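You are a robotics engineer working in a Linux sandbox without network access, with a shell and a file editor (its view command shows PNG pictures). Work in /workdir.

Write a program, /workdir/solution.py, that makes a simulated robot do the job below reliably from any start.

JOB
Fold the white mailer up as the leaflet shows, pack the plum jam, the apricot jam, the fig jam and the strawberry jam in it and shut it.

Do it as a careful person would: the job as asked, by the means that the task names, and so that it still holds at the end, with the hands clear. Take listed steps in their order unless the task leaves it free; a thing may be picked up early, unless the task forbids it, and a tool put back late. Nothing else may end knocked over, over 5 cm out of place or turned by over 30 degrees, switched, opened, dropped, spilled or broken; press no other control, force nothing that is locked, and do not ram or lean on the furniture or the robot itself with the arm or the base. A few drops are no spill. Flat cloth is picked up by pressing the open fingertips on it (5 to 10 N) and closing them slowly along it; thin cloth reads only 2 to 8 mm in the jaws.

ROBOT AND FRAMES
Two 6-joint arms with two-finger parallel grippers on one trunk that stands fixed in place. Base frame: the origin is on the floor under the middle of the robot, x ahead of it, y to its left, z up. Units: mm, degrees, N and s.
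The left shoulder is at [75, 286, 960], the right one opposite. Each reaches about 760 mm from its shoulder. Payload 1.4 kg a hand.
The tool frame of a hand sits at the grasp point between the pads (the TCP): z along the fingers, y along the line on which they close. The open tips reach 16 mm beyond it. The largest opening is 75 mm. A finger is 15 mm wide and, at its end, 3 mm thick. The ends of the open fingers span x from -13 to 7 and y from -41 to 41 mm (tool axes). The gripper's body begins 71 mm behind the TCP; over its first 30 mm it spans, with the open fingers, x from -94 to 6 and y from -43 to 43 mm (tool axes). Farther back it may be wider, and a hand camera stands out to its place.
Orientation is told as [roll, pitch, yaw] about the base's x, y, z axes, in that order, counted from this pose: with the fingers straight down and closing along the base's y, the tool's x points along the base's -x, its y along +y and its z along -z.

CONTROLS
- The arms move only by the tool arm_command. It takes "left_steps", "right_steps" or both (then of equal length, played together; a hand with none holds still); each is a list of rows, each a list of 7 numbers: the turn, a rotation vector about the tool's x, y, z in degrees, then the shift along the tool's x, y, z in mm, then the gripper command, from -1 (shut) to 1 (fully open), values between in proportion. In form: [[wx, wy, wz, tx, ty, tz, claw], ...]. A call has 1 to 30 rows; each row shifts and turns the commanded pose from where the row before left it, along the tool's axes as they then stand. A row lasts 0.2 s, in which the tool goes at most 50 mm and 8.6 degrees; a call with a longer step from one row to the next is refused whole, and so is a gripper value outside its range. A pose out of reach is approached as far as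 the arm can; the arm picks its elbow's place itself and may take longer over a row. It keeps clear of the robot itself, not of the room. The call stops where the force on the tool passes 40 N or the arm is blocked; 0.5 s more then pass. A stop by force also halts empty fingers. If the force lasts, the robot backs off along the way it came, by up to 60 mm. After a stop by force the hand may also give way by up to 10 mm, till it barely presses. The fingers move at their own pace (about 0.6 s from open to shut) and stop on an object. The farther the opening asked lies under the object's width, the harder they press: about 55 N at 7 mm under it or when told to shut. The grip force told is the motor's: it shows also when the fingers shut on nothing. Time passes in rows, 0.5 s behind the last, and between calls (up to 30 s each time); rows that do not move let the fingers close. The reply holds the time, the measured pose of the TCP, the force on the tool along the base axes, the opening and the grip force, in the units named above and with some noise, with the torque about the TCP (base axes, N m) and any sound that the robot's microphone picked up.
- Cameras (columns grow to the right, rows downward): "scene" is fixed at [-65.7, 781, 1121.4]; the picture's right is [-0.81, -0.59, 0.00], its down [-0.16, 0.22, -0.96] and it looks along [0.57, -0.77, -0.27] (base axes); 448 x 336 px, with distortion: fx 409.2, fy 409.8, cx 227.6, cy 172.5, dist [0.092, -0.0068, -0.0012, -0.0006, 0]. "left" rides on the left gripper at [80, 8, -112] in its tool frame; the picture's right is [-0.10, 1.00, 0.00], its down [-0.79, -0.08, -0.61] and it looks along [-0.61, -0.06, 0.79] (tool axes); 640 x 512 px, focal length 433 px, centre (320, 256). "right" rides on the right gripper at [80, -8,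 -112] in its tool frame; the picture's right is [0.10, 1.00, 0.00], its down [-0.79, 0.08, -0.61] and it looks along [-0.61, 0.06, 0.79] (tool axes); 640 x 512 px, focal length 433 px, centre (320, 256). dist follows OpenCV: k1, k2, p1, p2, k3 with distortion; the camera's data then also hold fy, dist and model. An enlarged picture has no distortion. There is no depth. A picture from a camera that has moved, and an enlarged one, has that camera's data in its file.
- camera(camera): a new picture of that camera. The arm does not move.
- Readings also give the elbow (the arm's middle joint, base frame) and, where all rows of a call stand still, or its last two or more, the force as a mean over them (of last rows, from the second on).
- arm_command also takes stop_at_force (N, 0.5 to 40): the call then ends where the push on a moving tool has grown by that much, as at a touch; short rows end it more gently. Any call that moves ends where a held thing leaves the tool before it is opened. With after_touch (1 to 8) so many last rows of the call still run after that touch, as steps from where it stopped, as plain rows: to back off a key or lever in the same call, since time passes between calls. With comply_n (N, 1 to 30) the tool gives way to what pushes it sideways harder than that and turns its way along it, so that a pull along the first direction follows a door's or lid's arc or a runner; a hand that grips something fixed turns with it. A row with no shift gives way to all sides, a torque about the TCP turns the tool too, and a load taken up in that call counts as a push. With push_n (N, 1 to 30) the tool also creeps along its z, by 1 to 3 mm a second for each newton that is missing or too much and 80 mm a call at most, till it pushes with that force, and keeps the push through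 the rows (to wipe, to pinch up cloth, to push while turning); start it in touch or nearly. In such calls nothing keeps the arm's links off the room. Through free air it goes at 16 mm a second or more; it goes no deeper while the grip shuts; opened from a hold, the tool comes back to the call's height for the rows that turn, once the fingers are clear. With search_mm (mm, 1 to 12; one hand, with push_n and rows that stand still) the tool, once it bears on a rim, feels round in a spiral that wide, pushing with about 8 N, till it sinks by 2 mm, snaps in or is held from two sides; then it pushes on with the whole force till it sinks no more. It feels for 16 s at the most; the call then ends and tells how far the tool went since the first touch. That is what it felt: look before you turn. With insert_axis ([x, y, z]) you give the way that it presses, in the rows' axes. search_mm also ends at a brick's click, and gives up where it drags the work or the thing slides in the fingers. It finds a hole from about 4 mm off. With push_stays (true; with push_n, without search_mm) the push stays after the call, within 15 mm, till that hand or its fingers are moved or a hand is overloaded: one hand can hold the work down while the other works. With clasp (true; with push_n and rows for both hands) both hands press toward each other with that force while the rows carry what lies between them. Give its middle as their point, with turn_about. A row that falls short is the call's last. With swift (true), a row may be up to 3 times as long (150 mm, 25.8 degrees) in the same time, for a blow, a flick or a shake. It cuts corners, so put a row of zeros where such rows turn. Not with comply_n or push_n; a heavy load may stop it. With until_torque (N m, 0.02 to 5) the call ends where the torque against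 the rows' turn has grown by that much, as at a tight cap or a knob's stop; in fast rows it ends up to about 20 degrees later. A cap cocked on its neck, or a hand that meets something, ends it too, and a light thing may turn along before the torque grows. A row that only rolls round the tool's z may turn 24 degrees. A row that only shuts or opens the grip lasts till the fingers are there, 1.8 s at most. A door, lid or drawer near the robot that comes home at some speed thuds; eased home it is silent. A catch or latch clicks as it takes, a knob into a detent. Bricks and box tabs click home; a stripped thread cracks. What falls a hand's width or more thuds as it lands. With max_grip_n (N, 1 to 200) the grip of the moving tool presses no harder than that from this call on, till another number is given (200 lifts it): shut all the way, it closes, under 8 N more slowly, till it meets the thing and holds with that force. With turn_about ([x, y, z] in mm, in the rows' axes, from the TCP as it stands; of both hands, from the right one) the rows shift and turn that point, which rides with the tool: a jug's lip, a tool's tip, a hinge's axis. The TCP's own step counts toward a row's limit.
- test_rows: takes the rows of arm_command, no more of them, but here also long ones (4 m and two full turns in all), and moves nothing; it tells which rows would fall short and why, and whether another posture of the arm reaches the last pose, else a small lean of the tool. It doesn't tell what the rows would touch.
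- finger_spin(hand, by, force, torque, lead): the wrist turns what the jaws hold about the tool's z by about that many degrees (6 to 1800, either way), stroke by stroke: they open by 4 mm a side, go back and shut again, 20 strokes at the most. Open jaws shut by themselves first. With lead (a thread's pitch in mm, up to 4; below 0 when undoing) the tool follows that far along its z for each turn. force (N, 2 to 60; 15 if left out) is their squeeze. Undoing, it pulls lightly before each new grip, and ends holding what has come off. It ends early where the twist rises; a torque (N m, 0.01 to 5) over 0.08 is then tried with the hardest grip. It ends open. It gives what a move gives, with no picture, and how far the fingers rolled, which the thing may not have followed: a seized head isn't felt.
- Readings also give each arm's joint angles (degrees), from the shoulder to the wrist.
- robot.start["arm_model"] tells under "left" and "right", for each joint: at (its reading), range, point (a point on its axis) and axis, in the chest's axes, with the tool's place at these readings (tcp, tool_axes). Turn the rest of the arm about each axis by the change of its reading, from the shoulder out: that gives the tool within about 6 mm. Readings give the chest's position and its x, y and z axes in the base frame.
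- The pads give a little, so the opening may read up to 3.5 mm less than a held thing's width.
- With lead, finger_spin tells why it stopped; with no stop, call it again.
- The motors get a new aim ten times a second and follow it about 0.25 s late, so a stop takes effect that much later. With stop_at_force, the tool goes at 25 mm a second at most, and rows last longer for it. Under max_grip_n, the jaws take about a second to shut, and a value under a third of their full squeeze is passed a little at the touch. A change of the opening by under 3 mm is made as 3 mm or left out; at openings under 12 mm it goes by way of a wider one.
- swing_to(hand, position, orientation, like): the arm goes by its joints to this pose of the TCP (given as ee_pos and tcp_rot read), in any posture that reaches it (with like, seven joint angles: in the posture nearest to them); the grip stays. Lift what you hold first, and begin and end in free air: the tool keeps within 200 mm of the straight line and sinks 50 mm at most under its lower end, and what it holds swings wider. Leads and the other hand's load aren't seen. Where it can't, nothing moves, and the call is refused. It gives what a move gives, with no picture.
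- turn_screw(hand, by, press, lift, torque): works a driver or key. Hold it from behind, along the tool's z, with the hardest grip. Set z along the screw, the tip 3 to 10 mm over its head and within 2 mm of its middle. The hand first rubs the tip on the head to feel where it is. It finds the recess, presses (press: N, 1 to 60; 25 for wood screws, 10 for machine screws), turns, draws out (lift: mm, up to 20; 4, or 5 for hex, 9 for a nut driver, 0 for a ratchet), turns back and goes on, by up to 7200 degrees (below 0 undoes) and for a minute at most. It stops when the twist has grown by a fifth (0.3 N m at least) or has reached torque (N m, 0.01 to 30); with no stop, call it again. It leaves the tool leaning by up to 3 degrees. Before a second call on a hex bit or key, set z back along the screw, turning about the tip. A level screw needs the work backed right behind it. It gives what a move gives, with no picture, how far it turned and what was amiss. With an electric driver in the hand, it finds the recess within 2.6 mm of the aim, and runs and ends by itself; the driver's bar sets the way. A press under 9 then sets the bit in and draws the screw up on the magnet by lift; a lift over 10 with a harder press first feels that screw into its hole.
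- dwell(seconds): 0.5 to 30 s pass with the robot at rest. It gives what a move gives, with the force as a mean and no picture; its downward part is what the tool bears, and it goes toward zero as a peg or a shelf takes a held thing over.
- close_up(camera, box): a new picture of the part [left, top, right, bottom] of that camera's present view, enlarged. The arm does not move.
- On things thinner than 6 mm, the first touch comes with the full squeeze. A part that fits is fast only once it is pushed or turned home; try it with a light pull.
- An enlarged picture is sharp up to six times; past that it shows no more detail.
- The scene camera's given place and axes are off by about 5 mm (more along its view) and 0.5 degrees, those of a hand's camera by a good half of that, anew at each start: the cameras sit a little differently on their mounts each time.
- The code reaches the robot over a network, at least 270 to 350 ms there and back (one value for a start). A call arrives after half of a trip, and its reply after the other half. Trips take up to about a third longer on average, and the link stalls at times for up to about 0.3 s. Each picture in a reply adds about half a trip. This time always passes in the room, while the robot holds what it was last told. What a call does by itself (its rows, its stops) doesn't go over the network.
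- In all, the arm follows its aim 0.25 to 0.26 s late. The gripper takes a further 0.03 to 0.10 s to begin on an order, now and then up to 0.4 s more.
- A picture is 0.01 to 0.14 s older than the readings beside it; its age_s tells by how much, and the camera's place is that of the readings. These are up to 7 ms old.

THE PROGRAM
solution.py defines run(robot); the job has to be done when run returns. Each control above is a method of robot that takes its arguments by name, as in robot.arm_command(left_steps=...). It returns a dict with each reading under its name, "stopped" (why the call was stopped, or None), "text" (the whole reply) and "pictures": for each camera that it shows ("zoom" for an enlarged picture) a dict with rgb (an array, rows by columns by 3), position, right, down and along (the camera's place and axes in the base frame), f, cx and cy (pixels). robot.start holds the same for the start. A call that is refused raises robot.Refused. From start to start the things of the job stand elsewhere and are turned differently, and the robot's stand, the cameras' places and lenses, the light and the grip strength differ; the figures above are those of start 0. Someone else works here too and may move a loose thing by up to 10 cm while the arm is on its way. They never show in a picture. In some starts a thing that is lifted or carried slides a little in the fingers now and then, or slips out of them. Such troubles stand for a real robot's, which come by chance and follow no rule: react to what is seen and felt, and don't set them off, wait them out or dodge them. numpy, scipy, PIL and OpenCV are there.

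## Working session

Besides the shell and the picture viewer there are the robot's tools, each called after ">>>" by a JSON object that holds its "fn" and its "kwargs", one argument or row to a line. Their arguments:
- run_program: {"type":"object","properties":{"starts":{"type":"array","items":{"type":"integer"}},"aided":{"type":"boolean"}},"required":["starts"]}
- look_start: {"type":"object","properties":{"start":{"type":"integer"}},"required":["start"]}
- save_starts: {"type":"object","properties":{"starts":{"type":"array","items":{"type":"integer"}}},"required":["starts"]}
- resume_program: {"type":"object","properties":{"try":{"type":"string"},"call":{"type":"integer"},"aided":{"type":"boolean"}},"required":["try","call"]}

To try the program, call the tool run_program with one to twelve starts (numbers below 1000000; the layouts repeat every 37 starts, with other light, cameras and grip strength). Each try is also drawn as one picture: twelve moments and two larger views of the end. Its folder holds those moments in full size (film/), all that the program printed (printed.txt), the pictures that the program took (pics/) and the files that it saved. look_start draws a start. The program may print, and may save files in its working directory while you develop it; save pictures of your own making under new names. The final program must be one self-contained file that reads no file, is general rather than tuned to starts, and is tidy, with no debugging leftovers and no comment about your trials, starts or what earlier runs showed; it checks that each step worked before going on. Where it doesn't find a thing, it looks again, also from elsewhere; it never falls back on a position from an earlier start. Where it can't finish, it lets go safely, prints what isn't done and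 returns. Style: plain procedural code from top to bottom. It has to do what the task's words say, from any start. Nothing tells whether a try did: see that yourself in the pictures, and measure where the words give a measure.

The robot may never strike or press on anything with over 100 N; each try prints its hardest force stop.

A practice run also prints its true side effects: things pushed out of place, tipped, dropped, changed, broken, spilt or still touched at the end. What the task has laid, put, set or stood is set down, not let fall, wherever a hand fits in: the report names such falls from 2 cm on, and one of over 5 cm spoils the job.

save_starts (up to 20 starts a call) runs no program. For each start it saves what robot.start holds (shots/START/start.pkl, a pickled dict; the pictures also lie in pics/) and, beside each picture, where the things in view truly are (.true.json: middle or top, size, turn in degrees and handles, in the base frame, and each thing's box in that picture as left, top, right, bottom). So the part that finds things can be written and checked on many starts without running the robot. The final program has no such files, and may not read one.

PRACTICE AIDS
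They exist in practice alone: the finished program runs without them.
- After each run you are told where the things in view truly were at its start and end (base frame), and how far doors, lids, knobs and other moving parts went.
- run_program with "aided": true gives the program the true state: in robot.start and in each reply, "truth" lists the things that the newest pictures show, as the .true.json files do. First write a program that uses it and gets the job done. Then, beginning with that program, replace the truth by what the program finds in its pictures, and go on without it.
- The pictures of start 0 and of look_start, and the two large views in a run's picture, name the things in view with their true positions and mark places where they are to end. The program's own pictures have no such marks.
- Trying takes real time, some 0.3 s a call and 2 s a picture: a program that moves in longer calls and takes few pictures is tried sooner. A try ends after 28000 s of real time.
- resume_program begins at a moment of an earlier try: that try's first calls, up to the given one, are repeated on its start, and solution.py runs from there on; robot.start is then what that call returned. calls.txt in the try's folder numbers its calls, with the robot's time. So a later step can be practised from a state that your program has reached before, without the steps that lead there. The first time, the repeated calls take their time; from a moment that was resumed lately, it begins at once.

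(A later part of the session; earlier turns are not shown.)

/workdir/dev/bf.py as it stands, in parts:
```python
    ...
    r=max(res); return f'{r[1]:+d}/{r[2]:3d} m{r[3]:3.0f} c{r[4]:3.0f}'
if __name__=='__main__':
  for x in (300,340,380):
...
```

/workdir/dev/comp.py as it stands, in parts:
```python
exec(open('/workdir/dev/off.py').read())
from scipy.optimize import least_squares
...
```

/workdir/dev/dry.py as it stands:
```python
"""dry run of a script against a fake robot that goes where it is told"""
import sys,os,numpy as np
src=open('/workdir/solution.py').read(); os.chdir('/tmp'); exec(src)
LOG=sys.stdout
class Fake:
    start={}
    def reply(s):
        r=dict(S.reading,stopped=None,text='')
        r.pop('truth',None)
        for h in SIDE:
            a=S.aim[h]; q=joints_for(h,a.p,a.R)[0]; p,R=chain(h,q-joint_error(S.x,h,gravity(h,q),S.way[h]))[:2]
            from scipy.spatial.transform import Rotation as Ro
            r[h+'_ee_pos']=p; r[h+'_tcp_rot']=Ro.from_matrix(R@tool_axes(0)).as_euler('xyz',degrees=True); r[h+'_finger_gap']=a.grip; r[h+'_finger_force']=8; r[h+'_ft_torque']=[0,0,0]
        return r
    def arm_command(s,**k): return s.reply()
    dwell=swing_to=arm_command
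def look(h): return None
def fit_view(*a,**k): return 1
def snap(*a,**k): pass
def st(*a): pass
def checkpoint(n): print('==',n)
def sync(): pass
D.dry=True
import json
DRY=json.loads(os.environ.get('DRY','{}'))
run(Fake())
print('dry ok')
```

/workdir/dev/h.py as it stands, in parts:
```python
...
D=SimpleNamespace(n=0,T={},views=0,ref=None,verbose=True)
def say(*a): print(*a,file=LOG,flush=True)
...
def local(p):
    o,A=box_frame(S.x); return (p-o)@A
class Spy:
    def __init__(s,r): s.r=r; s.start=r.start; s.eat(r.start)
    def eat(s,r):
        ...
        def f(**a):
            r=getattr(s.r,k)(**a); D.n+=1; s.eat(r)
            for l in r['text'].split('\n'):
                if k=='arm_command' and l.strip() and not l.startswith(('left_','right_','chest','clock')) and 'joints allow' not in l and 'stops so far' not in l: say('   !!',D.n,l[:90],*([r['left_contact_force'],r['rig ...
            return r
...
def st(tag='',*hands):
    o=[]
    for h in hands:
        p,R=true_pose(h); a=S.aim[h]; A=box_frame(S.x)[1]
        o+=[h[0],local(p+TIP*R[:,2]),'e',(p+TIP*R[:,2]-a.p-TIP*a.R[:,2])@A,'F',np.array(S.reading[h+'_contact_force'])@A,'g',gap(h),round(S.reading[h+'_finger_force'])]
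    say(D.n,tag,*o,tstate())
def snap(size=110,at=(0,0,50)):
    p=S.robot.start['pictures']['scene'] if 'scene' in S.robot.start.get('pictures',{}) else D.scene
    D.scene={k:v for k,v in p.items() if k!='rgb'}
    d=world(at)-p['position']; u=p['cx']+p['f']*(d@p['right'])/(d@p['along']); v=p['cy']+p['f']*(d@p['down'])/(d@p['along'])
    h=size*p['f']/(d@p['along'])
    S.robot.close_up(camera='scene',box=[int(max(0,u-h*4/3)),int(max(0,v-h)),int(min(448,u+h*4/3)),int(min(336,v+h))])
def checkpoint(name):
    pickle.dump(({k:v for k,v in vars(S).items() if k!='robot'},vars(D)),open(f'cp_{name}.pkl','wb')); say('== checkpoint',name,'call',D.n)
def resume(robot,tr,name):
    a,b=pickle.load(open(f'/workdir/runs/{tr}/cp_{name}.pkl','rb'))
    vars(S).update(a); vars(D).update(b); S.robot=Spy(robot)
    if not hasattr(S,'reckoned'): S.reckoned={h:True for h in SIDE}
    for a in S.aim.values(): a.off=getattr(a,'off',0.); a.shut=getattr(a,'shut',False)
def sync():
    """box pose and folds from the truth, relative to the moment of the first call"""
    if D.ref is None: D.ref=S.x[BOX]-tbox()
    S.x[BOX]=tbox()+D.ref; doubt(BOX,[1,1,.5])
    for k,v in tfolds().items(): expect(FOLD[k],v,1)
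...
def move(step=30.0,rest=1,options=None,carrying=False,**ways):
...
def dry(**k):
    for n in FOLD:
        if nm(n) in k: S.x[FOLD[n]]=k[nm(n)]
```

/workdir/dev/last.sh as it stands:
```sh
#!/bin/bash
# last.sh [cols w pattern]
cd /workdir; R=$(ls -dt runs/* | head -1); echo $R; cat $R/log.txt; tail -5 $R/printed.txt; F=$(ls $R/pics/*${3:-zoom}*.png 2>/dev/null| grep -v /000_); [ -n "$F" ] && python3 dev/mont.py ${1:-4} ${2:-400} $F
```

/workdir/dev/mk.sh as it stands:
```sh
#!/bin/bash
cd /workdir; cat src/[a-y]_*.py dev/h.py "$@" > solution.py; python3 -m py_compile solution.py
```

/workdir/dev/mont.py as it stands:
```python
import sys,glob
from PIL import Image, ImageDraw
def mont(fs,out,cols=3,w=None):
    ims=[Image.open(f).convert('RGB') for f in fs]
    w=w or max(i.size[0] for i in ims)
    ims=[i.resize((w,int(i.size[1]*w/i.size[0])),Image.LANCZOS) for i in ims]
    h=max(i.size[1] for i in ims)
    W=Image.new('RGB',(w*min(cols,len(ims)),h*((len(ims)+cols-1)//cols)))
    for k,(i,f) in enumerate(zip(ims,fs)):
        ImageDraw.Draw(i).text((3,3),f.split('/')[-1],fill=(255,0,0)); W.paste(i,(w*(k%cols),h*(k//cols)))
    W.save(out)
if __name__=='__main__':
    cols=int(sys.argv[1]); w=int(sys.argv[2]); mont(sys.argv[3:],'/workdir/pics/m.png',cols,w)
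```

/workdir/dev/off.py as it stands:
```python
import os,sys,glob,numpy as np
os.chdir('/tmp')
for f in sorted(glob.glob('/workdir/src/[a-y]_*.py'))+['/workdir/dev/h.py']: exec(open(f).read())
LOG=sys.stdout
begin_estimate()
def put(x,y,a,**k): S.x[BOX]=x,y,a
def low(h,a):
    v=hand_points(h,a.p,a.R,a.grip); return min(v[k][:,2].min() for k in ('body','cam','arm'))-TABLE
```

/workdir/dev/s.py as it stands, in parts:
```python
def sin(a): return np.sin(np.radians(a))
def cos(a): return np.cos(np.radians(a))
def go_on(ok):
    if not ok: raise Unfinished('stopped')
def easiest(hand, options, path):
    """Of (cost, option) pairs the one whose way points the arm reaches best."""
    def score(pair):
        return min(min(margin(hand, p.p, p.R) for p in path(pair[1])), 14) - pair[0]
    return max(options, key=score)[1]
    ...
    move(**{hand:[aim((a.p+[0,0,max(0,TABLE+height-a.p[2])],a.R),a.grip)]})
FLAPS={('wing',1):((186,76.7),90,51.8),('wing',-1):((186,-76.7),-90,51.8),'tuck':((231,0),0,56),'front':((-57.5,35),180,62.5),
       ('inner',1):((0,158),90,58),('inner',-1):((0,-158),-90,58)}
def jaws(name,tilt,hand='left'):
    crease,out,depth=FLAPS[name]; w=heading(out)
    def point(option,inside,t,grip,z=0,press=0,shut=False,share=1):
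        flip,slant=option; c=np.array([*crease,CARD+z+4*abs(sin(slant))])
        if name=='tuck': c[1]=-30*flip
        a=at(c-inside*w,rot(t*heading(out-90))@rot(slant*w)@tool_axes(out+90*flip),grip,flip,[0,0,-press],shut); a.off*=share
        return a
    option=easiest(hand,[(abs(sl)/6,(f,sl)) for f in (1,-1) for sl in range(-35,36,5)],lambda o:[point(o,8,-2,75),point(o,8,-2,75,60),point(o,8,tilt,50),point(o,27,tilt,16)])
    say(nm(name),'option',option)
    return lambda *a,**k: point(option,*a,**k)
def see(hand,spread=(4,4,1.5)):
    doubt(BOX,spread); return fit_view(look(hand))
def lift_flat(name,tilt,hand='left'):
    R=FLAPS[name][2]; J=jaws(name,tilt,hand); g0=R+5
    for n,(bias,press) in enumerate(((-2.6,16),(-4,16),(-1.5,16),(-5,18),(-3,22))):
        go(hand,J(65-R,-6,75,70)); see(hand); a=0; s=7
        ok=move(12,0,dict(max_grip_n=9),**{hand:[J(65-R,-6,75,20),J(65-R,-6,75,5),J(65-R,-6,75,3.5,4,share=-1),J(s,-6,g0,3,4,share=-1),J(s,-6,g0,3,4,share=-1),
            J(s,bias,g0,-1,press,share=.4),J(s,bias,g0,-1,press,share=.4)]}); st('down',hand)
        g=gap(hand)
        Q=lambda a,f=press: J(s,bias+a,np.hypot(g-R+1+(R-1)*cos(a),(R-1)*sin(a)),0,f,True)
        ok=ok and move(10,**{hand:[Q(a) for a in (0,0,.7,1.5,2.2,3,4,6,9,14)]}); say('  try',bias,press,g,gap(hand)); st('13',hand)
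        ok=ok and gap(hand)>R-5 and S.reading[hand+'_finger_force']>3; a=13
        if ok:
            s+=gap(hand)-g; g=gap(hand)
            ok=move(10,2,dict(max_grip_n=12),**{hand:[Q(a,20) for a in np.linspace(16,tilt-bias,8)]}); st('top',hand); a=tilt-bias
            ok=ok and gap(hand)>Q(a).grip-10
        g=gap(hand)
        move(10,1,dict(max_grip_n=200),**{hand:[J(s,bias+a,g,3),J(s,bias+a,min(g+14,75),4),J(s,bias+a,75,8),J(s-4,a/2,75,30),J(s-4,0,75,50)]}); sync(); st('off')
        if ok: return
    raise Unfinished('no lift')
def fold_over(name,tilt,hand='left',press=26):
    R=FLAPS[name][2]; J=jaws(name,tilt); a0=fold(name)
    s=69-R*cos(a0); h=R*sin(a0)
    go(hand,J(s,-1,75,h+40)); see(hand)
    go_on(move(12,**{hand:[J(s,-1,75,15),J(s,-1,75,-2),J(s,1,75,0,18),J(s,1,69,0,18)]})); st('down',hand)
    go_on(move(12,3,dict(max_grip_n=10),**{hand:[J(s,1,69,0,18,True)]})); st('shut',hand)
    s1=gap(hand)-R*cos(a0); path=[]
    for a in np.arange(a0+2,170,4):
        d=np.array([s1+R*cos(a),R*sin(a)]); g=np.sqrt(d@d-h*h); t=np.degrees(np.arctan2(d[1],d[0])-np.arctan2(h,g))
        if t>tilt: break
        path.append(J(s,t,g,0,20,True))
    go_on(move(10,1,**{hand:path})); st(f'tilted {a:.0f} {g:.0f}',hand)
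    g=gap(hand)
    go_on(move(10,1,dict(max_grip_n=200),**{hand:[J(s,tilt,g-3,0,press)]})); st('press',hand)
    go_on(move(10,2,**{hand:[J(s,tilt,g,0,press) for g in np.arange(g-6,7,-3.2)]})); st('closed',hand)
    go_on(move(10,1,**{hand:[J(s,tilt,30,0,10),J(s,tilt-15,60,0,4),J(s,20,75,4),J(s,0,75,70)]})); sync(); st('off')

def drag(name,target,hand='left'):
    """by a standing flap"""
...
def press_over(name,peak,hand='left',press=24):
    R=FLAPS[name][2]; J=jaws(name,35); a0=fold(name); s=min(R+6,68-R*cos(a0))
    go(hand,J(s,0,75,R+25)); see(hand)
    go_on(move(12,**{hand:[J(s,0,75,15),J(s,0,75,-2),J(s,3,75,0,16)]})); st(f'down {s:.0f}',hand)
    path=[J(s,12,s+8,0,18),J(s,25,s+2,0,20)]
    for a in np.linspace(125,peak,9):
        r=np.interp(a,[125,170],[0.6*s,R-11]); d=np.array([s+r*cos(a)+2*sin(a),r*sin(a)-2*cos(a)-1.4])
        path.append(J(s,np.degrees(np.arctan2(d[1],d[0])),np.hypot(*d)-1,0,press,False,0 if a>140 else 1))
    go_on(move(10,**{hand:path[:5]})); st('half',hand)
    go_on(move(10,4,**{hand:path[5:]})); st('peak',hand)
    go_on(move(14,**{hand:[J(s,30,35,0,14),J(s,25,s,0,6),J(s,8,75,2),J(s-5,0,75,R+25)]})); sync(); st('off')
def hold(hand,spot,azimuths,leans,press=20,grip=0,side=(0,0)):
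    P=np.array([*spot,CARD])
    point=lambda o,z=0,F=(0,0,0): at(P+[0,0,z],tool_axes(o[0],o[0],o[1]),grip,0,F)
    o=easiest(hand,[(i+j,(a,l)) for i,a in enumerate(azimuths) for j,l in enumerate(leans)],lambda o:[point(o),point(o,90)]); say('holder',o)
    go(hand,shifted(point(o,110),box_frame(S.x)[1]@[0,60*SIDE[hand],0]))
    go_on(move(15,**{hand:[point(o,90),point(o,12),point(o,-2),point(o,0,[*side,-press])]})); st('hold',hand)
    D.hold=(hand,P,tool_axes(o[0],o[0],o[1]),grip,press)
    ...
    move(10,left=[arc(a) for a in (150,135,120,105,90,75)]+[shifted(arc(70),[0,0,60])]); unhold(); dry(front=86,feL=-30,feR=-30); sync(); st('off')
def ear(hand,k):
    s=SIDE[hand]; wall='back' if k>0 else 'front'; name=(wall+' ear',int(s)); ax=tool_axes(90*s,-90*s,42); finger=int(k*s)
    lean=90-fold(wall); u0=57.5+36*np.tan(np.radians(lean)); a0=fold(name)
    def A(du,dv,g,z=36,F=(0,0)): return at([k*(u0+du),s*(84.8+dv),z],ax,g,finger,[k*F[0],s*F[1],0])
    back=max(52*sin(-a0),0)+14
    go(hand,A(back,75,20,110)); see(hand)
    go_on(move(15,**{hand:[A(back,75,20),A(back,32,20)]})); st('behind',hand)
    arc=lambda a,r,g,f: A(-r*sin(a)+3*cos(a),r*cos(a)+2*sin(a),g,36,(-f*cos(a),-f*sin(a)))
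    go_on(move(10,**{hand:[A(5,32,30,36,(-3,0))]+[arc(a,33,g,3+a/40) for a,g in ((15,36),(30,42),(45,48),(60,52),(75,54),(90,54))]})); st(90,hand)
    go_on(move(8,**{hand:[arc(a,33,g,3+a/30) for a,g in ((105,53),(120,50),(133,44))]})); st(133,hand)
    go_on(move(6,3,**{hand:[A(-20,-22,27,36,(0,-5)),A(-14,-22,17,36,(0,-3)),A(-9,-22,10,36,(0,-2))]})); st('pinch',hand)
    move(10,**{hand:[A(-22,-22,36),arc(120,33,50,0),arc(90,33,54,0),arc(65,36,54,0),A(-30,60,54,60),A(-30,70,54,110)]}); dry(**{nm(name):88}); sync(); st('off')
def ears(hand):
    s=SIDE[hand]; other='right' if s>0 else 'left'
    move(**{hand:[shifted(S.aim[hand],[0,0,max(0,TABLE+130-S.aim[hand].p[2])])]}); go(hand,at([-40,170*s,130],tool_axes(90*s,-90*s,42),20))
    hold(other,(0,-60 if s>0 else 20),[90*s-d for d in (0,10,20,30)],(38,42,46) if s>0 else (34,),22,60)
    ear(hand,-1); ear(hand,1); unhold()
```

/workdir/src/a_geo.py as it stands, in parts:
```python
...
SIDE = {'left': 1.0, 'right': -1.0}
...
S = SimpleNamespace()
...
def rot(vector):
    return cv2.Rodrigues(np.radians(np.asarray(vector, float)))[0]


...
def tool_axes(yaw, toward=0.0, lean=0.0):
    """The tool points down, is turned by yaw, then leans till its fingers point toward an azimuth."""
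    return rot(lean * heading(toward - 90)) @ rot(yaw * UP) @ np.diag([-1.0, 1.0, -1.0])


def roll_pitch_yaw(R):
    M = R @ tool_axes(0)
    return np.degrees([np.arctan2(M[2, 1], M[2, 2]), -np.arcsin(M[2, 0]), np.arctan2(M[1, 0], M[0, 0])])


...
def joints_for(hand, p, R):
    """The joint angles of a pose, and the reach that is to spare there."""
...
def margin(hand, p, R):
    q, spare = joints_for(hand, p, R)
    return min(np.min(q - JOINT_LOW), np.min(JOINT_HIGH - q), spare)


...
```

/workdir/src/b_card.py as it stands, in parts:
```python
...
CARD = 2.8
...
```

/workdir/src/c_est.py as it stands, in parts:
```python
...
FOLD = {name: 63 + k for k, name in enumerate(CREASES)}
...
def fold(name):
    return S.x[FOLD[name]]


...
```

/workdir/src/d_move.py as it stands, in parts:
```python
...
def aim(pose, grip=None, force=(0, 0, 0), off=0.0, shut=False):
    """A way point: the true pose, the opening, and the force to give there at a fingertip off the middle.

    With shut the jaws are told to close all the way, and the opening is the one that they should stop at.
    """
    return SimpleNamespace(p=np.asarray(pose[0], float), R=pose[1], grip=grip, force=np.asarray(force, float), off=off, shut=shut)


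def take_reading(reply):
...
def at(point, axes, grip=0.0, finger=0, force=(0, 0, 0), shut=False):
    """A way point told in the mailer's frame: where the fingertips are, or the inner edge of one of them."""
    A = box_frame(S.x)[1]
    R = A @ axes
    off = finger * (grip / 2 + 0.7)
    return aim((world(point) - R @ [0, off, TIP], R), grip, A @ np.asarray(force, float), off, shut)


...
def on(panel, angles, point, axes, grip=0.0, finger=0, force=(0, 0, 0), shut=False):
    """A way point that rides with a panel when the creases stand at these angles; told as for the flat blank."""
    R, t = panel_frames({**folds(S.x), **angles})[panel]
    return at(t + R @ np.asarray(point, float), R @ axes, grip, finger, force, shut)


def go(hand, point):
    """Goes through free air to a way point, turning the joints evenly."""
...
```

>>> {"fn": "resume_program", "kwargs": {
  "try": "040_start35",
  "call": 131,
  "aided": true
}}

```text
start 35: the program crashed; ended at 536 s after 38 calls; force stops 0; side effects: none; picture: runs/041_start35/film.png
truly, at the start (base frame, mm): white mailer middle [388.0, 149.0, 771.0], turned -86.0 degrees; plum jam middle [497.0, -108.0, 799.0], turned -120.0 degrees; white mailer inside top [392.0, 149.0, 773.0], turned -86.0 degrees; apricot jam middle [443.0, -167.0, 799.0], turned -144.0 degrees; fig jam middle [502.0, -221.0, 799.0], turned -120.0 degrees; strawberry jam middle [556.0, -162.0, 799.0], turned -144.0 degrees; white mailer front wall middle [300.0, 142.0, 771.0], turned to 0.0 degrees (shut 90.0, open 0.0); white mailer right front ear middle [309.0, 32.0, 771.0], turned to -0.0 degrees (shut 90.0, open 0.0); white mailer right inner wall middle [402.0, -40.0, 771.0], turned to 0.0 degrees (shut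 90.0, open 0.0); white mailer right wall top middle [400.0, -6.0, 771.0], turned to 0.0 degrees (shut 90.0, open 0.0); white mailer right outer wall middle [397.0, 29.0, 771.0], turned to -0.0 degrees (shut 90.0, open 0.0); jam tray middle [499.0, -164.0, 776.0], turned -132.0 degrees; white mailer left front ear middle [293.0, 252.0, 771.0], turned to -0.0 degrees (shut 90.0, open 0.0); white mailer left outer wall middle [379.0, 268.0, 771.0], turned to -0.0 degrees (shut 90.0, open 0.0); white mailer back wall middle [477.0, 155.0, 771.0], turned to -0.0 degrees (shut 90.0, open 0.0); white mailer right back ear middle [484.0, 45.0, 771.0], turned to 0.0 degrees (shut 90.0, open 0.0)
truly, at the end (base frame, mm): white mailer middle [391.0, 189.0, 772.0], turned -86.0 degrees; plum jam middle [497.0, -108.0, 799.0], turned -120.0 degrees; white mailer inside top [395.0, 189.0, 773.0], turned -86.0 degrees; apricot jam middle [443.0, -167.0, 799.0], turned -144.0 degrees; fig jam middle [502.0, -221.0, 799.0], turned -120.0 degrees; strawberry jam middle [556.0, -162.0, 799.0], turned -144.0 degrees; white mailer front wall middle [303.0, 182.0, 780.0], turned to 14.9 degrees (shut 90.0, open 0.0); white mailer left front ear middle [296.0, 293.0, 780.0], turned to 0.8 degrees (shut 90.0, open 0.0); white mailer right inner wall middle [405.0, 2.0, 783.0], turned to 21.1 degrees (shut 90.0, open 0.0); white mailer right wall top middle [402.0, 34.0, 772.0], turned to -0.1 degrees (shut 90.0, open 0.0); white mailer right front ear middle [313.0, 72.0, 780.0], turned to 0.6 degrees (shut 90.0, open 0.0); white mailer right outer wall middle [400.0, 69.0, 772.0], turned to 0.0 degrees (shut 90.0, open 0.0); white mailer left outer wall middle [382.0, 308.0, 772.0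], turned to -0.0 degrees (shut 90.0, open 0.0); white mailer right back ear middle [476.0, 89.0, 799.0], turned to -35.9 degrees (shut 90.0, open 0.0); white mailer right lid wing middle [517.0, 120.0, 864.0], turned to 88.3 degrees (shut 90.0, open 0.0); white mailer left wall top middle [379.0, 343.0, 772.0], turned to 0.5 degrees (shut 90.0, open 0.0)
truly, parts that move: white mailer front wall turns from 90 (shut) to 0 (open) degrees: 0 at the start, 0 to 39.1 on the way, 14.9 at the end; white mailer right front ear turns from 90 (shut) to 0 (open) degrees: -0 at the start, -0 to 0.7 on the way, 0.6 at the end; white mailer right inner wall turns from 90 (shut) to 0 (open) degrees: 0 at the start, 0 to 46.9 on the way, 21.1 at the end; white mailer right wall top turns from 90 (shut) to 0 (open) degrees: 0 at the start, -0.2 to 1.2 on the way, -0.1 at the end; white mailer right outer wall turns from 90 (shut) to 0 (open) degrees: -0 at the start, -0.1 to 0.2 on the way, 0 at the end; white mailer left front ear turns from 90 (shut) to 0 (open) degrees: -0 at the start, -0 to 0.9 on the way, 0.8 at the end; white mailer left outer wall turns from 90 (shut) to 0 (open) degrees: -0 at the start, -0.2 to 0.5 on the way, -0 at the end; white mailer back wall turns from 90 (shut) to 0 (open) degrees: -0 at the start, -0.1 to 159.1 on the way, 80.5 at the end
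Traceback (most recent call last):
  File "solution.py", line 954, in run
    lift_flat('front',38); dry(front=14); checkpoint('f0'); front_wall(); snap(200); checkpoint('front')
                                                            ~~~~~~~~~~^^
  File "solution.py", line 927, in front_wall
    go('left',shifted(arc(8,r=80),[0,0,50]))
    ~~^^^^^^^^^^^^^^^^^^^^^^^^^^^^^^^^^^^^^^
  File "solution.py", line 626, in go
    take_reading(S.robot.swing_to(hand=hand, position=p.tolist(), orientation=roll_pitch_yaw(R).tolist(), like=like.tolist()))
                 ~~~~~~~~~~~~~~~~^^^^^^^^^^^^^^^^^^^^^^^^^^^^^^^^^^^^^^^^^^^^^^^^^^^^^^^^^^^^^^^^^^^^^^^^^^^^^^^^^^^^^^^^^^^^
  File "solution.py", line 695, in f
    r=getattr(s.r,k)(**a); D.n+=1; s.eat(r)
Refused: it found no way there; nothing moved
```

```bash
cd /workdir; dev/last.sh 3 420 | cut -c1-210
```

```text
runs/041_start35
slant 15
133 fit l 0.85 hand in box moved [-5.5  1.7  3.1] box [408.9 192.3   4.5] true [402. 190.   4.]
holder (75, 38)
137 hold r [-57.8 -14.3  -8.8] e [ -7.8  -9.3 -11.6] F [-2.  -1.4 25.1] g 70.0 0 iR=21? iL=22? wL=88 wR=92? tuck=102 B[402. 191.   4.]
139 grip l [181.6  81.1  27.8] e [-0.4  3.5 -1.6] F [-4.9  2.9  0.3] g 2.2 50 iR=21? iL=22? wL=89 wR=92? tuck=102 B[403. 190.   4.]
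140 (60, 35, -5, 0) l [131.4 101.3 101.3] e [ 3.4  4.8 -6.1] F [ 7.2 -0.8 -3.3] g 2.2 50 iR=21? back=47 iL=22? wL=47 lid=-10 wR=92? tuck=102 B[402. 190.   4.]
141 (120, 32, -8, -8) l [ 71.8 100.5 111.4] e [4.1 4.  6.1] F [ 3.5  6.4 15.8] g 2.2 50 iR=21? back=98 iL=22? wL=45 lid=-56 wR=92? tuck=102 B[402. 191.   5.]
142 (160, 32, -2, -15) l [ 38.7 100.6  72.7] e [-1.2  4.1  0.3] F [ 2.   8.2 20.8] g 2.2 50 iR=21? back=150 beL=-36 iL=22 wL=44 lid=-121 wR=92? tuck=102? B[402. 191.   4.]
143 held l [ 38.7 100.6  72.7] e [-1.2  4.1  0.3] F [ 2.   8.2 20.8] g 2.2 50 iR=21? back=159 beR=-71 beL=-69 iL=22? wL=45 lid=-132 wR=92? tuck=102? B[402. 191.   5.]
145 off l [ 87.4  83.4 174.2] e [-0.8  1.8  0.1] F [ 1.3 -0.9 -0.2] g 40.0 0 iR=21? back=86 beR=-38 beL=-36? iL=22? wL=88 lid=-73 wR=92? tuck=102 B[404. 190.   3.]
== checkpoint back call 148
front option (-1, 35)
151 fit l 0.0 hand in box moved [0. 0. 0.] box [410.9 192.3   3.5] true [404. 190.   3.]
152 down l [-95.4  38.1   0.1] e [-10.5   3.1  -2.4] F [-5.9  7.7 21.8] g 67.8 4 front=2 iR=21 back=85 beR=-38? beL=-36 iL=22 wL=88? lid=-73? wR=88? tuck=102? B[404. 189.   3.]
  try -2.6 16 67.8 65.2
153 13 l [-93.4  37.3   9. ] e [-9.   2.3 -3. ] F [-3.2  1.2 14.6] g 65.2 8 front=16 iR=21 back=85 beR=-38? beL=-36 iL=22 wL=88? lid=-73? wR=88? tuck=102? B[404. 189.   4.]
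154 top l [-71.   40.9   9.7] e [  8.    5.9 -15.6] F [ 4.5 -3.9 20. ] g 27.7 0 front=4 iR=21 back=84 beR=-38? beL=-36 iL=22 wL=88? lid=-73? wR=88? tuck=102? B[402. 192.   4.]
   near 155 {'l body-iL': -1, 'l body-table': 1}
155 off front=4 iR=21 back=84 beR=-38? beL=-36? iL=22 wL=88? lid=-73? wR=88? tuck=102? B[401. 192.   5.]
157 fit l 0.92 hand in box moved [ 7.3 -4.9  1.4] box [402.2 198.5   5.2] true [401. 192.   5.]
158 down l [-85.9  38.   -0.7] e [-1.1  3.  -2.4] F [-3.5  5.9 20.9] g 68.9 0 front=3 iR=21 back=83 beR=-38? beL=-36? iL=22 wL=88? lid=-73? wR=88? tuck=102? B[408. 190.   3.]
  try -4 16 68.9 58.5
159 13 l [-87.3  37.2   8.4] e [-2.3  2.2 -2.8] F [-0.6  2.6 16.9] g 58.5 7 front=13 iR=21 back=82 beR=-38? beL=-36 iL=22 wL=88? lid=-73? wR=88? tuck=102? B[403. 188.   2.]
   near 160 {'l body-iL': 4}
160 top l [-71.8  41.3   8.4] e [ 13.    6.3 -15.3] F [ 6.1 -3.8 22.9] g 24.9 0 front=4 iR=21 back=82 beR=-38? beL=-36 iL=22 wL=88? lid=-73? wR=88? tuck=102? B[399. 191.   3.]
   near 161 {'l body-iL': -1, 'l body-table': 0}
161 off front=4 iR=21 back=81 beR=-38? beL=-36? iL=21 wL=88? lid=-73? wR=88? tuck=102? B[393. 191.   3.]
163 fit l 0.8 hand in box moved [ 2.1 -0.2  0.9] box [393.8 199.    3.9] true [393. 191.   3.]
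164 down l [-84.   38.8   1.2] e [ 1.   3.8 -2. ] F [-3.3  6.2 21.2] g 68.6 0 front=3 iR=21 back=80 beR=-38? beL=-36? iL=21 wL=88? lid=-73? wR=88? tuck=102? B[401. 190.   2.]
  try -1.5 16 68.6 59.4
165 13 l [-81.1  37.5   9.1] e [ 3.4  2.5 -3.5] F [-0.9  2.4 15.9] g 59.4 10 front=16 iR=21 back=80 beR=-38? beL=-36 iL=21 wL=88? lid=-73? wR=88? tuck=102? B[400. 190.   2.]
   near 166 {'l body-iL': 4}
166 top l [-78.3  39.6  18.2] e [ 5.5  4.6 -5.8] F [ 3.3 -3.8 32.2] g 53.8 8 front=39 iR=21 back=80 beR=-38? beL=-36 iL=21 wL=88? lid=-73? wR=88? tuck=102? B[401. 190.   2.]
   near 167 {'l body-iL': 4}
167 off front=15 iR=21 back=80 beR=-38? beL=-36? iL=21 wL=88? lid=-73? wR=88? tuck=102? B[391. 189.   4.]
== checkpoint f0 call 167
   near 168 {'l stand': -16}
   !! 168 left hand out of reach, approached as far as the arm can: row 26 (row 26: the arm would me
    return self._answer()
           ~~~~~~~~~~~~^^
Refused: it found no way there; nothing moved
```

View /workdir/pics/m.png

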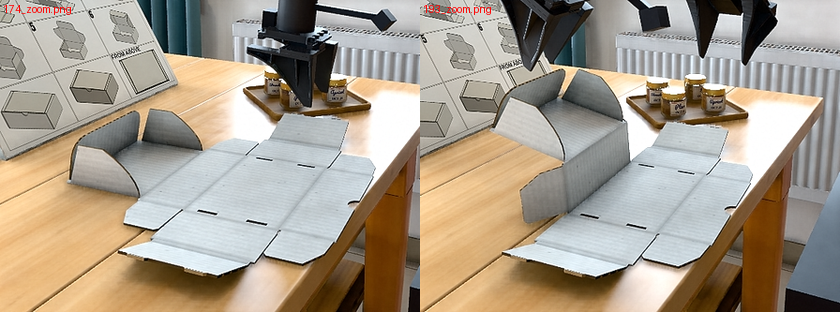

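```bash
cd /workdir; python3 - <<'E'
s=open('dev/s.py').read()
s=s.replace("'front':((-57.5,35),180,62.5)","'front':((-57.5,-30),180,62.5)")
a=s.index('def hold'); b=s.index('def ear(')
s=s[:a]+'''def hold(hand,spot,options,press=20,grip=0,side=(0,0)):
    """options: (cost, (yaw, toward, lean))"""
    P=np.array([*spot,CARD])
    point=lambda o,z=0,F=(0,0,0): at(P+[0,0,z],tool_axes(*o),grip,0,F)
    o=easiest(hand,options,lambda o:[point(o),point(o,90)]); say('holder',o)
    go(hand,point(o,100))
    go_on(move(15,**{hand:[point(o,12),point(o,-2),point(o,0,[*side,-press])]})); st('hold',hand)
    D.hold=(hand,P,tool_axes(*o),grip,press)
def bear(side):
    hand,P,ax,grip,press=D.hold
    return at(P,ax,grip,0,[*side,-press])
def unhold():
    hand,P,ax,grip,press=D.hold
    move(15,**{hand:[at(P+[0,0,4],ax,grip),at(P+[0,0,100],ax,grip)]}); aside(hand)
def aside(hand):
    s=SIDE[hand]; go(hand,aim((np.array([300,380*s,950]) if s>0 else np.array([330,-130,950]),tool_axes(0 if s>0 else 30)),40))
def back_wall():
    W=('wing',1)
    def G(sl,b,e,w=45,r=28,g=2,shut=True,F=(0,0)): return on(W,{'back':b,'lid':e-b,W:w},[182,76.7+r,0],rot([0,0,sl])@tool_axes(0,-90,90),g,shut=shut,force=[F[0],0,F[1]])
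    w0=fold(W)
    sl=easiest('left',[(abs(sl-10)/6,sl) for sl in range(-10,41,5)],lambda sl:[G(sl,0,0,w0,80),G(sl,0,0,w0),G(sl,0,0),G(sl,60,35),G(sl,160,32),G(sl,82,22,w0,80)]); say('slant',sl)
    go('left',G(sl,0,0,w0,100,40,False)); see('left')
    hold('right',(-23,8),[((l-30)/4,(0,0,l)) for l in (30,34,38,42)],22,70)
    go_on(move(15,left=[G(sl,0,0,w0,28,40,False)]))
    go_on(move(10,3,left=[G(sl,0,0,w0)])); st('grip','left')
    for P in ([(0,0,0,0),(10,10,0,1),(20,20,0,1),(30,26,-1,1),(45,33,-3,1),(60,35,-5,0)],[(75,35,-7,-2),(90,33,-8,-4),(105,32,-9,-6),(120,32,-8,-8)],[(135,32,-6,-10),(148,34,-4,-12),(160,36,-2,-15)]):
        go_on(move(12,left=[G(sl,b,e,F=F) for b,e,*F in P],right=[bear((-P[-1][2],0))])); st(P[-1],'left')
    S.robot.dwell(seconds=10); st('held','left')
    move(12,left=[G(sl,b,e) for b,e in [(150,36),(135,36),(120,36),(100,45),(88,70),(88,95),(88,60)]]+[G(sl,86,40,w0)],right=[bear((0,0))]); st('back','left')
    move(12,2,left=[G(sl,86,40,w0,28,40,False),G(sl,86,40,w0,28,40,False),G(sl,86,40,w0,95,40,False)]); dry(back=86,lid=-46,beL=-37,beR=-37); sync(); st('off','left')
    unhold()
'''+s[b:]
s=s.replace("hold(other,(0,-60 if s>0 else 20),[90*s-d for d in (0,10,20,30)],(38,42,46) if s>0 else (34,),22,60)","hold(other,(0,-60 if s>0 else 20),[(d/10+l/4,(90*s-d,90*s-d,l)) for d in (0,10,20,30) for l in ((38,42,46) if s>0 else (34,))],22,60)")
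open('dev/s.py','w').write(s)
s=open('src/d_move.py').read()
s=s.replace("""        take_reading(S.robot.swing_to(hand=hand, position=p.tolist(), orientation=roll_pitch_yaw(R).tolist(), like=like.tolist()))
        S.reckoned[hand] = False
""","""        try:
            take_reading(S.robot.swing_to(hand=hand, position=p.tolist(), orientation=roll_pitch_yaw(R).tolist(), like=like.tolist()))
            S.reckoned[hand] = False
        except S.robot.Refused:
            pass
""")
open('src/d_move.py','w').write(s)
s=open('dev/h.py').read()
s=s.replace("def __init__(s,r): s.r=r;","def __init__(s,r): s.r=r; s.Refused=getattr(r,'Refused',Exception);")
open('dev/h.py','w').write(s)
E
cat > dev/e8.py <<'E'
def run(robot):
    resume(robot,'040_start35','s'); sync()
    try:
        drag(('wing',1),(375,190,48))
        lift_flat('front',54); dry(front=25); fold_over('front',54); dry(front=80,feL=-30,feR=-30); snap(200)
        if fold('front')<84: press_over('front',172); dry(front=88)
        checkpoint('front')
        back_wall(); snap(200); checkpoint('back')
        drag('front',(395,170,5)); snap(200); checkpoint('c')
    except Unfinished as e: say('UNFINISHED',e)
E
dev/mk.sh dev/s.py dev/e8.py; python3 dev/dry.py
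```

```text
drag (-1, -20)
front option (1, 10)
  try -2.6 16 67.5 67.3374208445177
front option (1, 10)
front option (1, 0)
   margin left [402.6 175.8 788.6] (array([  6.6,  75.8,  46.7,  96.2,  48.7, -50.5]), np.float64(21.14623144850509))
UNFINISHED the left arm cannot reach where it has to go
dry ok
```

```bash
cd /workdir; python3 - <<'E'
s=open('dev/s.py').read()
s=s.replace("def jaws(name,tilt,hand='left'):","def jaws(name,keys,hand='left'):")
s=s.replace("lambda o:[point(o,8,-2,75),point(o,8,-2,75,60),point(o,8,tilt,50),point(o,27,tilt,16)])","lambda o:[point(o,*k) for k in keys])")
s=s.replace("J=jaws(name,tilt,hand); g0=R+5","J=jaws(name,[(7,-6,75),(7,-6,75,70),(7,tilt,R),(7,tilt,75,8)],hand); g0=R+5")
s=s.replace("R=FLAPS[name][2]; J=jaws(name,tilt); a0=fold(name)\n    s=69-R*cos(a0); h=R*sin(a0)","R=FLAPS[name][2]; a0=fold(name)\n    s=69-R*cos(a0); h=R*sin(a0); J=jaws(name,[(s,-1,75),(s,-1,75,h+40),(s,tilt,50),(s,tilt,8)])")
s=s.replace("R=FLAPS[name][2]; J=jaws(name,35); a0=fold(name); s=min(R+6,68-R*cos(a0))","R=FLAPS[name][2]; a0=fold(name); s=min(R+6,68-R*cos(a0)); J=jaws(name,[(s,0,75),(s,0,75,R+25),(s,25,s),(s,42,32)])")
open('dev/s.py','w').write(s)
E
cat > dev/bf2.py <<'E'
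exec(open('/workdir/dev/off.py').read()); exec(open('/workdir/dev/s.py').read())
def say(*a): pass
def st(*a): pass
def sync(): pass
def see(*a): pass
M=[]
def move(step=30,rest=1,options=None,carrying=False,**ways):
    for h,w in ways.items():
        for a in w:
            if a.grip is None: a.grip=0
            M.append(min(margin(h,a.p,a.R),np.maximum(*(lambda P:(P[:,0]-130,P[:,2]-900))(a.p+np.array([[96,0,-110],[-94,43,-80],[-94,-43,-80]])@a.R.T)).min()))
        S.aim[h]=w[-1]
    return True
def go(h,a): move(**{h:[a]})
def aside(h): pass
def gap(h): return S.aim[h].grip
class RB:
    def dwell(s,**k): pass
S.robot=RB(); S.aim={}; S.reading={h+'_finger_force':9 for h in SIDE}
_e=easiest; CH=[]
def easiest(*a):
    o=_e(*a); CH.append(o); return o
def test(f):
    M.clear(); CH.clear(); f(); return f'{min(M):4.0f} {CH[0]!s:10}'
def flap(n):
    def a(): S.x[FOLD[n]]=0; lift_flat(n,54)
    def b(): S.x[FOLD[n]]=25; fold_over(n,54)
    def c(): S.x[FOLD[n]]=80; press_over(n,172)
    return a,b,c
if __name__=='__main__':
  for x in (350,380):
    for y in (150,220):
        for az in (48,60,72):
            put(x,y,az); dry(wL=90)
            print(x,y,az,*[test(f) for f in (*flap('tuck'),*flap('front'),back_wall)],CH[-1])
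E
time python3 dev/bf2.py
```

```text
350 150 48   16 (-1, -5)     19 (-1, 0)      22 (-1, 0)      15 (1, 0)       14 (1, 0)        3 (1, 0)      -13 -10        (0, 0, 30)
350 150 60   20 (-1, 0)      27 (-1, 0)      27 (-1, 0)      29 (1, 0)       28 (1, 0)       17 (1, 0)       -4 -10        (0, 0, 30)
350 150 72   28 (-1, 0)      32 (-1, 0)      32 (-1, 0)      25 (1, 0)       29 (1, 0)       27 (1, 0)     -159 5          (0, 0, 30)
350 220 48   16 (-1, -10)    17 (-1, 0)      21 (-1, 0)      15 (1, 5)       14 (1, 5)       -2 (1, 0)      -53 -10        (0, 0, 30)
350 220 60   15 (-1, 0)      24 (-1, 0)      26 (-1, 0)      19 (1, 0)       19 (1, 0)        9 (1, 0)      -27 -10        (0, 0, 30)
350 220 72   23 (-1, 0)      30 (-1, 0)      30 (-1, 0)      32 (1, 0)       32 (1, 0)       21 (1, 0)       -1 -10        (0, 0, 30)
380 150 48   14 (-1, -10)    18 (-1, -5)     16 (-1, 0)      16 (1, 5)       14 (1, 5)        2 (1, 5)      -13 -10        (0, 0, 30)
380 150 60   20 (-1, -5)     21 (-1, 0)      23 (-1, 0)      22 (1, 0)       20 (1, 0)        9 (1, 0)       -5 -10        (0, 0, 30)
380 150 72   23 (-1, 0)      28 (-1, 0)      28 (-1, 0)      21 (1, 0)       25 (1, 0)       23 (1, 0)     -136 5          (0, 0, 30)
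380 220 48   19 (-1, -20)    14 (-1, -5)     15 (-1, 0)      16 (1, 10)      14 (1, 10)      -5 (1, 5)     -144 -5         (0, 0, 34)
380 220 60   14 (-1, -5)     18 (-1, 0)      21 (-1, 0)      21 (1, 5)       20 (1, 5)        1 (1, 0)      -13 -10        (0, 0, 30)
380 220 72   18 (-1, 0)      25 (-1, 0)      27 (-1, 0)      27 (1, 0)       26 (1, 0)       15 (1, 0)       -6 -10        (0, 0, 30)
real	0m4.099s
user	0m4.245s
sys	0m0.036s
```

```bash
cd /workdir; cat > /tmp/a.py <<'E'
__name__='x'; exec(open('/workdir/dev/bf2.py').read())
L=[]
_m=move
def move(step=30,rest=1,options=None,carrying=False,**ways):
    for h,w in ways.items():
        for a in w: L.append((margin(h,a.p,a.R),h,local(a.p),joints_for(h,a.p,a.R)))
    return _m(step,rest,options,carrying,**ways)
for x in (380,410):
  for y in (130,200):
    for az in (10,25,40):
        put(x,y,az); dry(wL=90); L.clear(); t=test(back_wall)
        print(x,y,az,t,CH[-1],*[min((l for l in L if l[1]==h),key=lambda l:l[0])[2:] for h in SIDE])
E
python3 /tmp/a.py | sed 's/array//g; s/np.float64//g' | cut -c1-220
```

```text
380 130 10  -68 10         (0, 0, 30) (([ 23.8, 107.6, 120.2]), (([ -11.8,   62.7,  163.9, -156.2,   44.2,   10.7]), (382.8148000284318))) (([-31. ,   8. , 116.7]), (([ 60.1,  46.8,  61.2,  51.7, 112.6,  46.1]), (43.6162
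380 130 25  -81 5          (0, 0, 30) (([ 23.5, 107.8, 121.5]), (([   2.3,   73. ,  177.5, -169.4,   72. ,   -0.8]), (442.2331810657847))) (([-31. ,   8. , 116.7]), (([ 58.6,  41.1,  71.6,  41.5, 106. ,  29.9]), (64.4468
380 130 40  -64 -5         (0, 0, 30) (([ 23.3, 107.8, 124.3]), (([  30.6,   55.8,  187.4, -151.6,  115.8,   -2.8]), (485.4758374227778))) (([-31. ,   8. , 116.7]), (([56.5, 37.8, 77.7, 35.5, 98.1, 14.4]), (78.2670893791
380 200 10  -70 10         (0, 0, 42) (([ 23.8, 107.6, 120.2]), (([ -30.6,   61.3,  156.3, -158.5,   27.1,   24.4]), (350.1163584040905))) (([-33.7,   8. , 114.7]), (([ 66.9,  58.9,  43.1,  51.9, 124.1,  48.8]), (16.7825
380 200 25  -86 10         (0, 0, 34) (([ 23.8, 107.6, 120.2]), (([ -26.1,   74.7,  169.6, -173.8,   44.8,   10.4]), (407.7664770299112))) (([-31.9,   8. , 116.1]), (([ 63.3,  56.1,  46.1,  49.9, 110.3,  33.2]), (20.3632
380 200 40 -113 0          (0, 0, 30) (([ 23.3, 107.8, 122.9]), (([  -5.6,  101.4,  185.6, -200.5,   79.3,   -2.9]), (477.46926148328447))) (([-31. ,   8. , 116.7]), (([ 60.7,  55.3,  46.8,  49.6, 100.2,  18.1]), (21.253
410 130 10  -67 15         (0, 0, 30) (([ 24.1, 107.4, 118.8]), (([ -10.2,   64.4,  154.3, -154.6,   46.7,   14.6]), (341.8041092466792))) (([-31. ,   8. , 116.7]), (([ 57.2,  51.3,  53.3,  54. , 111.5,  43.1]), (30.3725
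410 130 25  -73 10         (0, 0, 30) (([ 23.8, 107.6, 120.2]), (([   1.4,   67.6,  169. , -160.9,   71.2,    1. ]), (405.0270764896617))) (([-31. ,   8. , 116.7]), (([ 55.6,  45.2,  64.7,  43.7, 104.7,  27.1]), (50.0919
410 130 40  -61 0          (0, 0, 30) (([ 23.3, 107.8, 122.9]), (([  24.8,   55.3,  180. , -149. ,  109.6,   -4.8]), (453.4974543092347))) (([-31. ,   8. , 116.7]), (([53.5, 41.9, 70.8, 38. , 96.7, 11.7]), (62.5873140285
410 200 10  -70 15         (0, 0, 42) (([ 24.1, 107.4, 118.8]), (([ -26.9,   64.4,  147.1, -157.9,   32.4,   28.1]), (311.67980830549413))) (([-33.7,   8. , 114.7]), (([ 64. ,  64.4,  32.7,  55. , 122.8,  45.7]), (7.0165
410 200 25  -71 10         (0, 0, 38) (([ 23.8, 107.6, 120.2]), (([ -21.9,   64.9,  166. , -159. ,   48.8,    8.5]), (392.0702310408768))) (([-32.9,   8. , 115.4]), (([ 61.2,  55.9,  48.3,  43.6, 111.3,  30. ]), (23.2060
410 200 40  -86 5          (0, 0, 34) (([ 23.5, 107.8, 121.5]), (([  -4.9,   76.9,  178.3, -173.9,   79.8,   -2. ]), (445.75850025411927))) (([-31.9,   8. , 116.1]), (([ 58.3,  54.8,  49.3,  43.3, 100.1,  15.4]), (24.581
```

```bash
cd /workdir; sed -i 's/(120,36),(100,45),(88,70),(88,95),(88,60)\]\]+\[G(sl,86,40,w0)\]/(120,34),(100,26)]]+[G(sl,86,18,w0)]/; s/G(sl,86,40,w0/G(sl,86,18,w0/g; s/dry(back=86,lid=-46/dry(back=86,lid=-68/' dev/s.py; python3 /tmp/a.py | sed 's/array//g; s/np.float64//g' | cut -c1-125
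```

```text
380 130 10   16 10         (0, 0, 30) (([179.2,  76.7, 117.2]), (([ 7. , 55.5, 43.3, 71.7, 92.9, 16.7]), (17.027525235295002)
380 130 25   13 5          (0, 0, 30) (([ 28.7, 107.8,  83.4]), (([ -7.9,  -1.6, 162.1, -32.8,  58. ,  19.7]), (375.074716108
380 130 40   11 -5         (0, 0, 30) (([ 30.9, 107.8,  85.1]), (([ -2.2, -13.1, 164.5, -19.9,  69.7,  29.9]), (385.232636732
380 200 10   17 10         (0, 0, 42) (([179.2,  76.7, 117.2]), (([-1.1, 53.8, 46.4, 69.9, 91.5,  8.8]), (20.818443690342974)
380 200 25   14 10         (0, 0, 34) (([ 27.6, 107.6,  82.5]), (([-25.8,   2.3, 160.7, -32.5,  45.3,   9.1]), (368.929269737
380 200 40   10 0          (0, 0, 30) (([ 29.8, 107.8,  84.3]), (([-22.2, -10.9, 164.7, -20.8,  56.9,  17.2]), (386.382695249
410 130 10   10 15         (0, 0, 30) (([177.9,  76.7, 116.9]), (([ 7.1, 59.4, 36.1, 70.1, 94.4, 16.5]), (9.760963187063396))
410 130 25   14 10         (0, 0, 30) (([ 27.6, 107.6,  82.5]), (([ -6.1,   6. , 160.6, -44.9,  61.3,  23.6]), (368.592699999
410 130 40   12 0          (0, 0, 30) (([ 29.8, 107.8,  84.3]), (([ -0.1,  -5.7, 163.2, -31. ,  74. ,  32.7]), (379.903188703
410 200 10    7 15         (0, 0, 42) (([177.9,  76.7, 116.9]), (([-0.7, 57.1, 40.5, 67.6, 92.4,  9. ]), (14.015976789719275)
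410 200 25   18 10         (0, 0, 38) (([179.2,  76.7, 117.2]), (([-5.9, 53.3, 47.3, 69.9, 93.2, 18.8]), (21.896871097415044)
410 200 40   10 5          (0, 0, 34) (([ 28.7, 107.8,  83.4]), (([-18.3,  -3.5, 164.6, -34.9,  61.6,  22.9]), (385.582725932
```

```bash
cd /workdir; sed -i "s/(375,190,48)/(360,180,65)/; s/        back_wall()/        drag(('wing',1),(390,160,22)); back_wall()/" dev/e8.py; dev/mk.sh dev/s.py dev/e8.py; python3 dev/dry.py
```

```text
drag (-1, -20)
front option (1, 0)
  try -2.6 16 67.5 67.3374208445177
front option (1, 0)
front option (1, 0)
== front
drag (-1, -10)
slant 10
holder (0, 0, 30)
== back
drag (1, 0)
== c
dry ok
```

>>> {"fn": "resume_program", "kwargs": {
  "try": "040_start35",
  "call": 131,
  "aided": true
}}

```text
start 35: the program crashed; ended at 464 s after 19 calls; force stops 0; side effects: jam box front is still touched; picture: runs/042_start35/film.png
truly, at the start (base frame, mm): white mailer middle [388.0, 149.0, 771.0], turned -86.0 degrees; plum jam middle [497.0, -108.0, 799.0], turned -120.0 degrees; white mailer inside top [392.0, 149.0, 773.0], turned -86.0 degrees; apricot jam middle [443.0, -167.0, 799.0], turned -144.0 degrees; fig jam middle [502.0, -221.0, 799.0], turned -120.0 degrees; strawberry jam middle [556.0, -162.0, 799.0], turned -144.0 degrees; white mailer front wall middle [300.0, 142.0, 771.0], turned to 0.0 degrees (shut 90.0, open 0.0); white mailer right front ear middle [309.0, 32.0, 771.0], turned to -0.0 degrees (shut 90.0, open 0.0); white mailer right inner wall middle [402.0, -40.0, 771.0], turned to 0.0 degrees (shut 90.0, open 0.0); white mailer right wall top middle [400.0, -6.0, 771.0], turned to 0.0 degrees (shut 90.0, open 0.0); white mailer right outer wall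 middle [397.0, 29.0, 771.0], turned to -0.0 degrees (shut 90.0, open 0.0); jam tray middle [499.0, -164.0, 776.0], turned -132.0 degrees; white mailer left front ear middle [293.0, 252.0, 771.0], turned to -0.0 degrees (shut 90.0, open 0.0); white mailer left outer wall middle [379.0, 268.0, 771.0], turned to -0.0 degrees (shut 90.0, open 0.0); white mailer back wall middle [477.0, 155.0, 771.0], turned to -0.0 degrees (shut 90.0, open 0.0); white mailer right back ear middle [484.0, 45.0, 771.0], turned to 0.0 degrees (shut 90.0, open 0.0)
truly, at the end (base frame, mm): white mailer middle [366.0, 177.0, 772.0], turned -26.0 degrees; plum jam middle [497.0, -108.0, 799.0], turned -120.0 degrees; white mailer inside top [368.0, 181.0, 773.0], turned -26.0 degrees; apricot jam middle [443.0, -167.0, 799.0], turned -144.0 degrees; fig jam middle [502.0, -221.0, 799.0], turned -120.0 degrees; strawberry jam middle [556.0, -162.0, 799.0], turned -144.0 degrees; white mailer front wall middle [350.0, 145.0, 794.0], turned to 134.4 degrees (shut 90.0, open 0.0); white mailer right front ear middle [449.0, 95.0, 793.0], turned to -0.4 degrees (shut 90.0, open 0.0); white mailer right outer wall middle [474.0, 124.0, 772.0], turned to 0.0 degrees (shut 90.0, open 0.0); white mailer back wall middle [406.0, 257.0, 772.0], turned to -0.0 degrees (shut 90.0, open 0.0); white mailer right wall top middle [505.0, 108.0, 772.0], turned to -0.1 degrees (shut 90.0, open 0.0); white mailer left front ear middle [251.0, 194.0, 793.0], turned to -0.5 degrees (shut 90.0, open 0.0); white mailer left outer wall middle [259.0, 231.0, 772.0], turned to 0.0 degrees (shut 90.0, open 0.0); white mailer right back ear middle [504.0, 207.0, 772.0], turned to 0.3 degrees (shut 90.0, open 0.0);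 white mailer right inner wall middle [534.0, 94.0, 783.0], turned to 21.3 degrees (shut 90.0, open 0.0); white mailer left wall top middle [228.0, 246.0, 772.0], turned to 0.3 degrees (shut 90.0, open 0.0)
truly, parts that move: white mailer front wall turns from 90 (shut) to 0 (open) degrees: 0 at the start, 0 to 134.7 on the way, 134.4 at the end; white mailer right front ear turns from 90 (shut) to 0 (open) degrees: -0 at the start, -0.4 to 0.7 on the way, -0.4 at the end; white mailer right inner wall turns from 90 (shut) to 0 (open) degrees: 0 at the start, 0 to 21.3 on the way, 21.3 at the end; white mailer right wall top turns from 90 (shut) to 0 (open) degrees: 0 at the start, -0.1 to 0 on the way, -0.1 at the end; white mailer right outer wall turns from 90 (shut) to 0 (open) degrees: -0 at the start, -0.1 to 0.4 on the way, 0 at the end; white mailer left front ear turns from 90 (shut) to 0 (open) degrees: -0 at the start, -0.5 to 0.8 on the way, -0.5 at the end; white mailer left outer wall turns from 90 (shut) to 0 (open) degrees: -0 at the start, -1.6 to 0.1 on the way, 0 at the end; white mailer back wall turns from 90 (shut) to 0 (open) degrees: -0 at the start, -0.2 to 1.2 on the way, -0 at the end
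Traceback (most recent call last):
  File "solution.py", line 950, in run
    lift_flat('front',54); dry(front=25); fold_over('front',54); dry(front=80,feL=-30,feR=-30); snap(200)
                                          ~~~~~~~~~^^^^^^^^^^^^
  File "solution.py", line 865, in fold_over
    go_on(move(10,1,dict(max_grip_n=200),**{hand:[J(s,tilt,g-3,0,press)]})); st('press',hand)
          ~~~~^^^^^^^^^^^^^^^^^^^^^^^^^^^^^^^^^^^^^^^^^^^^^^^^^^^^^^^^^^^^
  File "solution.py", line 785, in move
    return _move(step,rest,options,carrying,**ways)
  File "solution.py", line 565, in move
    reply = S.robot.arm_command(**rows, **(options or {}))
  File "solution.py", line 698, in f
    r=getattr(s.r,k)(**a); D.n+=1; s.eat(r)
Refused: -1.0133333333333334 is not a number from -1 to 1
```

```bash
cd /workdir; dev/last.sh 2 500 | sed -E 's/ (iR|iL|wL|wR|tuck)=[0-9]+\??//g' | cut -c1-210
```

```text
runs/042_start35
drag (-1, -20)
133 fit l 0.83 hand in box moved [-1.3 -3.5  2.2] box [404.6 195.9   4.7] true [402. 190.   4.]
135 grip l [183.4  77.   18.6] e [-2.6  0.3 -3.4] F [ 1.5 -0.7  0.2] g 2.5 18 B[402. 190.   4.]
137 dragged l [-17.5 190.1  22.6] e [ 2.8  2.7 -1.4] F [ 0.7  0.3 -0.4] g 2.2 31 oL=-2 B[365. 177.  64.] tilt1 z773.0
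138 off B[364. 176.  65.]
front option (1, 0)
140 fit l 0.93 hand in box moved [ 0.9 -4.9  0.1] box [364.1 183.4  64.5] true [364. 176.  65.]
141 down l [-92.  -26.6  -1.6] e [-7.1  3.4 -1.8] F [-4.6 -0.2 18.1] g 68.3 0 B[364. 176.  65.]
  try -2.6 16 68.3 61.0
142 13 l [-88.4 -26.3   6.5] e [-3.8  3.7 -3.1] F [-2.   2.5 11.9] g 61.0 6 front=14 B[364. 176.  65.]
143 top l [-74.7 -25.9  22.7] e [ 1.5  4.1 -5.4] F [-2.5  1.  17.6] g 59.1 13 front=55 B[364. 176.  65.]
144 off front=25 B[366. 177.  65.]
front option (1, 0)
146 fit l 0.94 hand in box moved [ 0.5 -0.  -0.7] box [365.3 184.6  64.6] true [366. 177.  65.]
147 down l [-82.1 -27.2  -0.6] e [-1.8  2.8 -4.1] F [-1.2 -1.2 16.8] g 68.6 0 front=25 B[366. 177.  65.]
148 shut l [-77.4 -26.5  -1.6] e [ 2.9  3.5 -5. ] F [ 1.  -2.1 20.8] g 56.3 4 front=42 B[366. 177.  65.]
149 tilted 79 57 l [-52.4 -27.4   3.1] e [ 11.3   2.6 -22. ] F [-2.1 -0.   5.2] g 2.5 42 front=135 B[366. 177.  63.]
   near 150 {'l body-beR': 3}
    return self._answer()
           ~~~~~~~~~~~~^^
Refused: -1.0133333333333334 is not a number from -1 to 1
```

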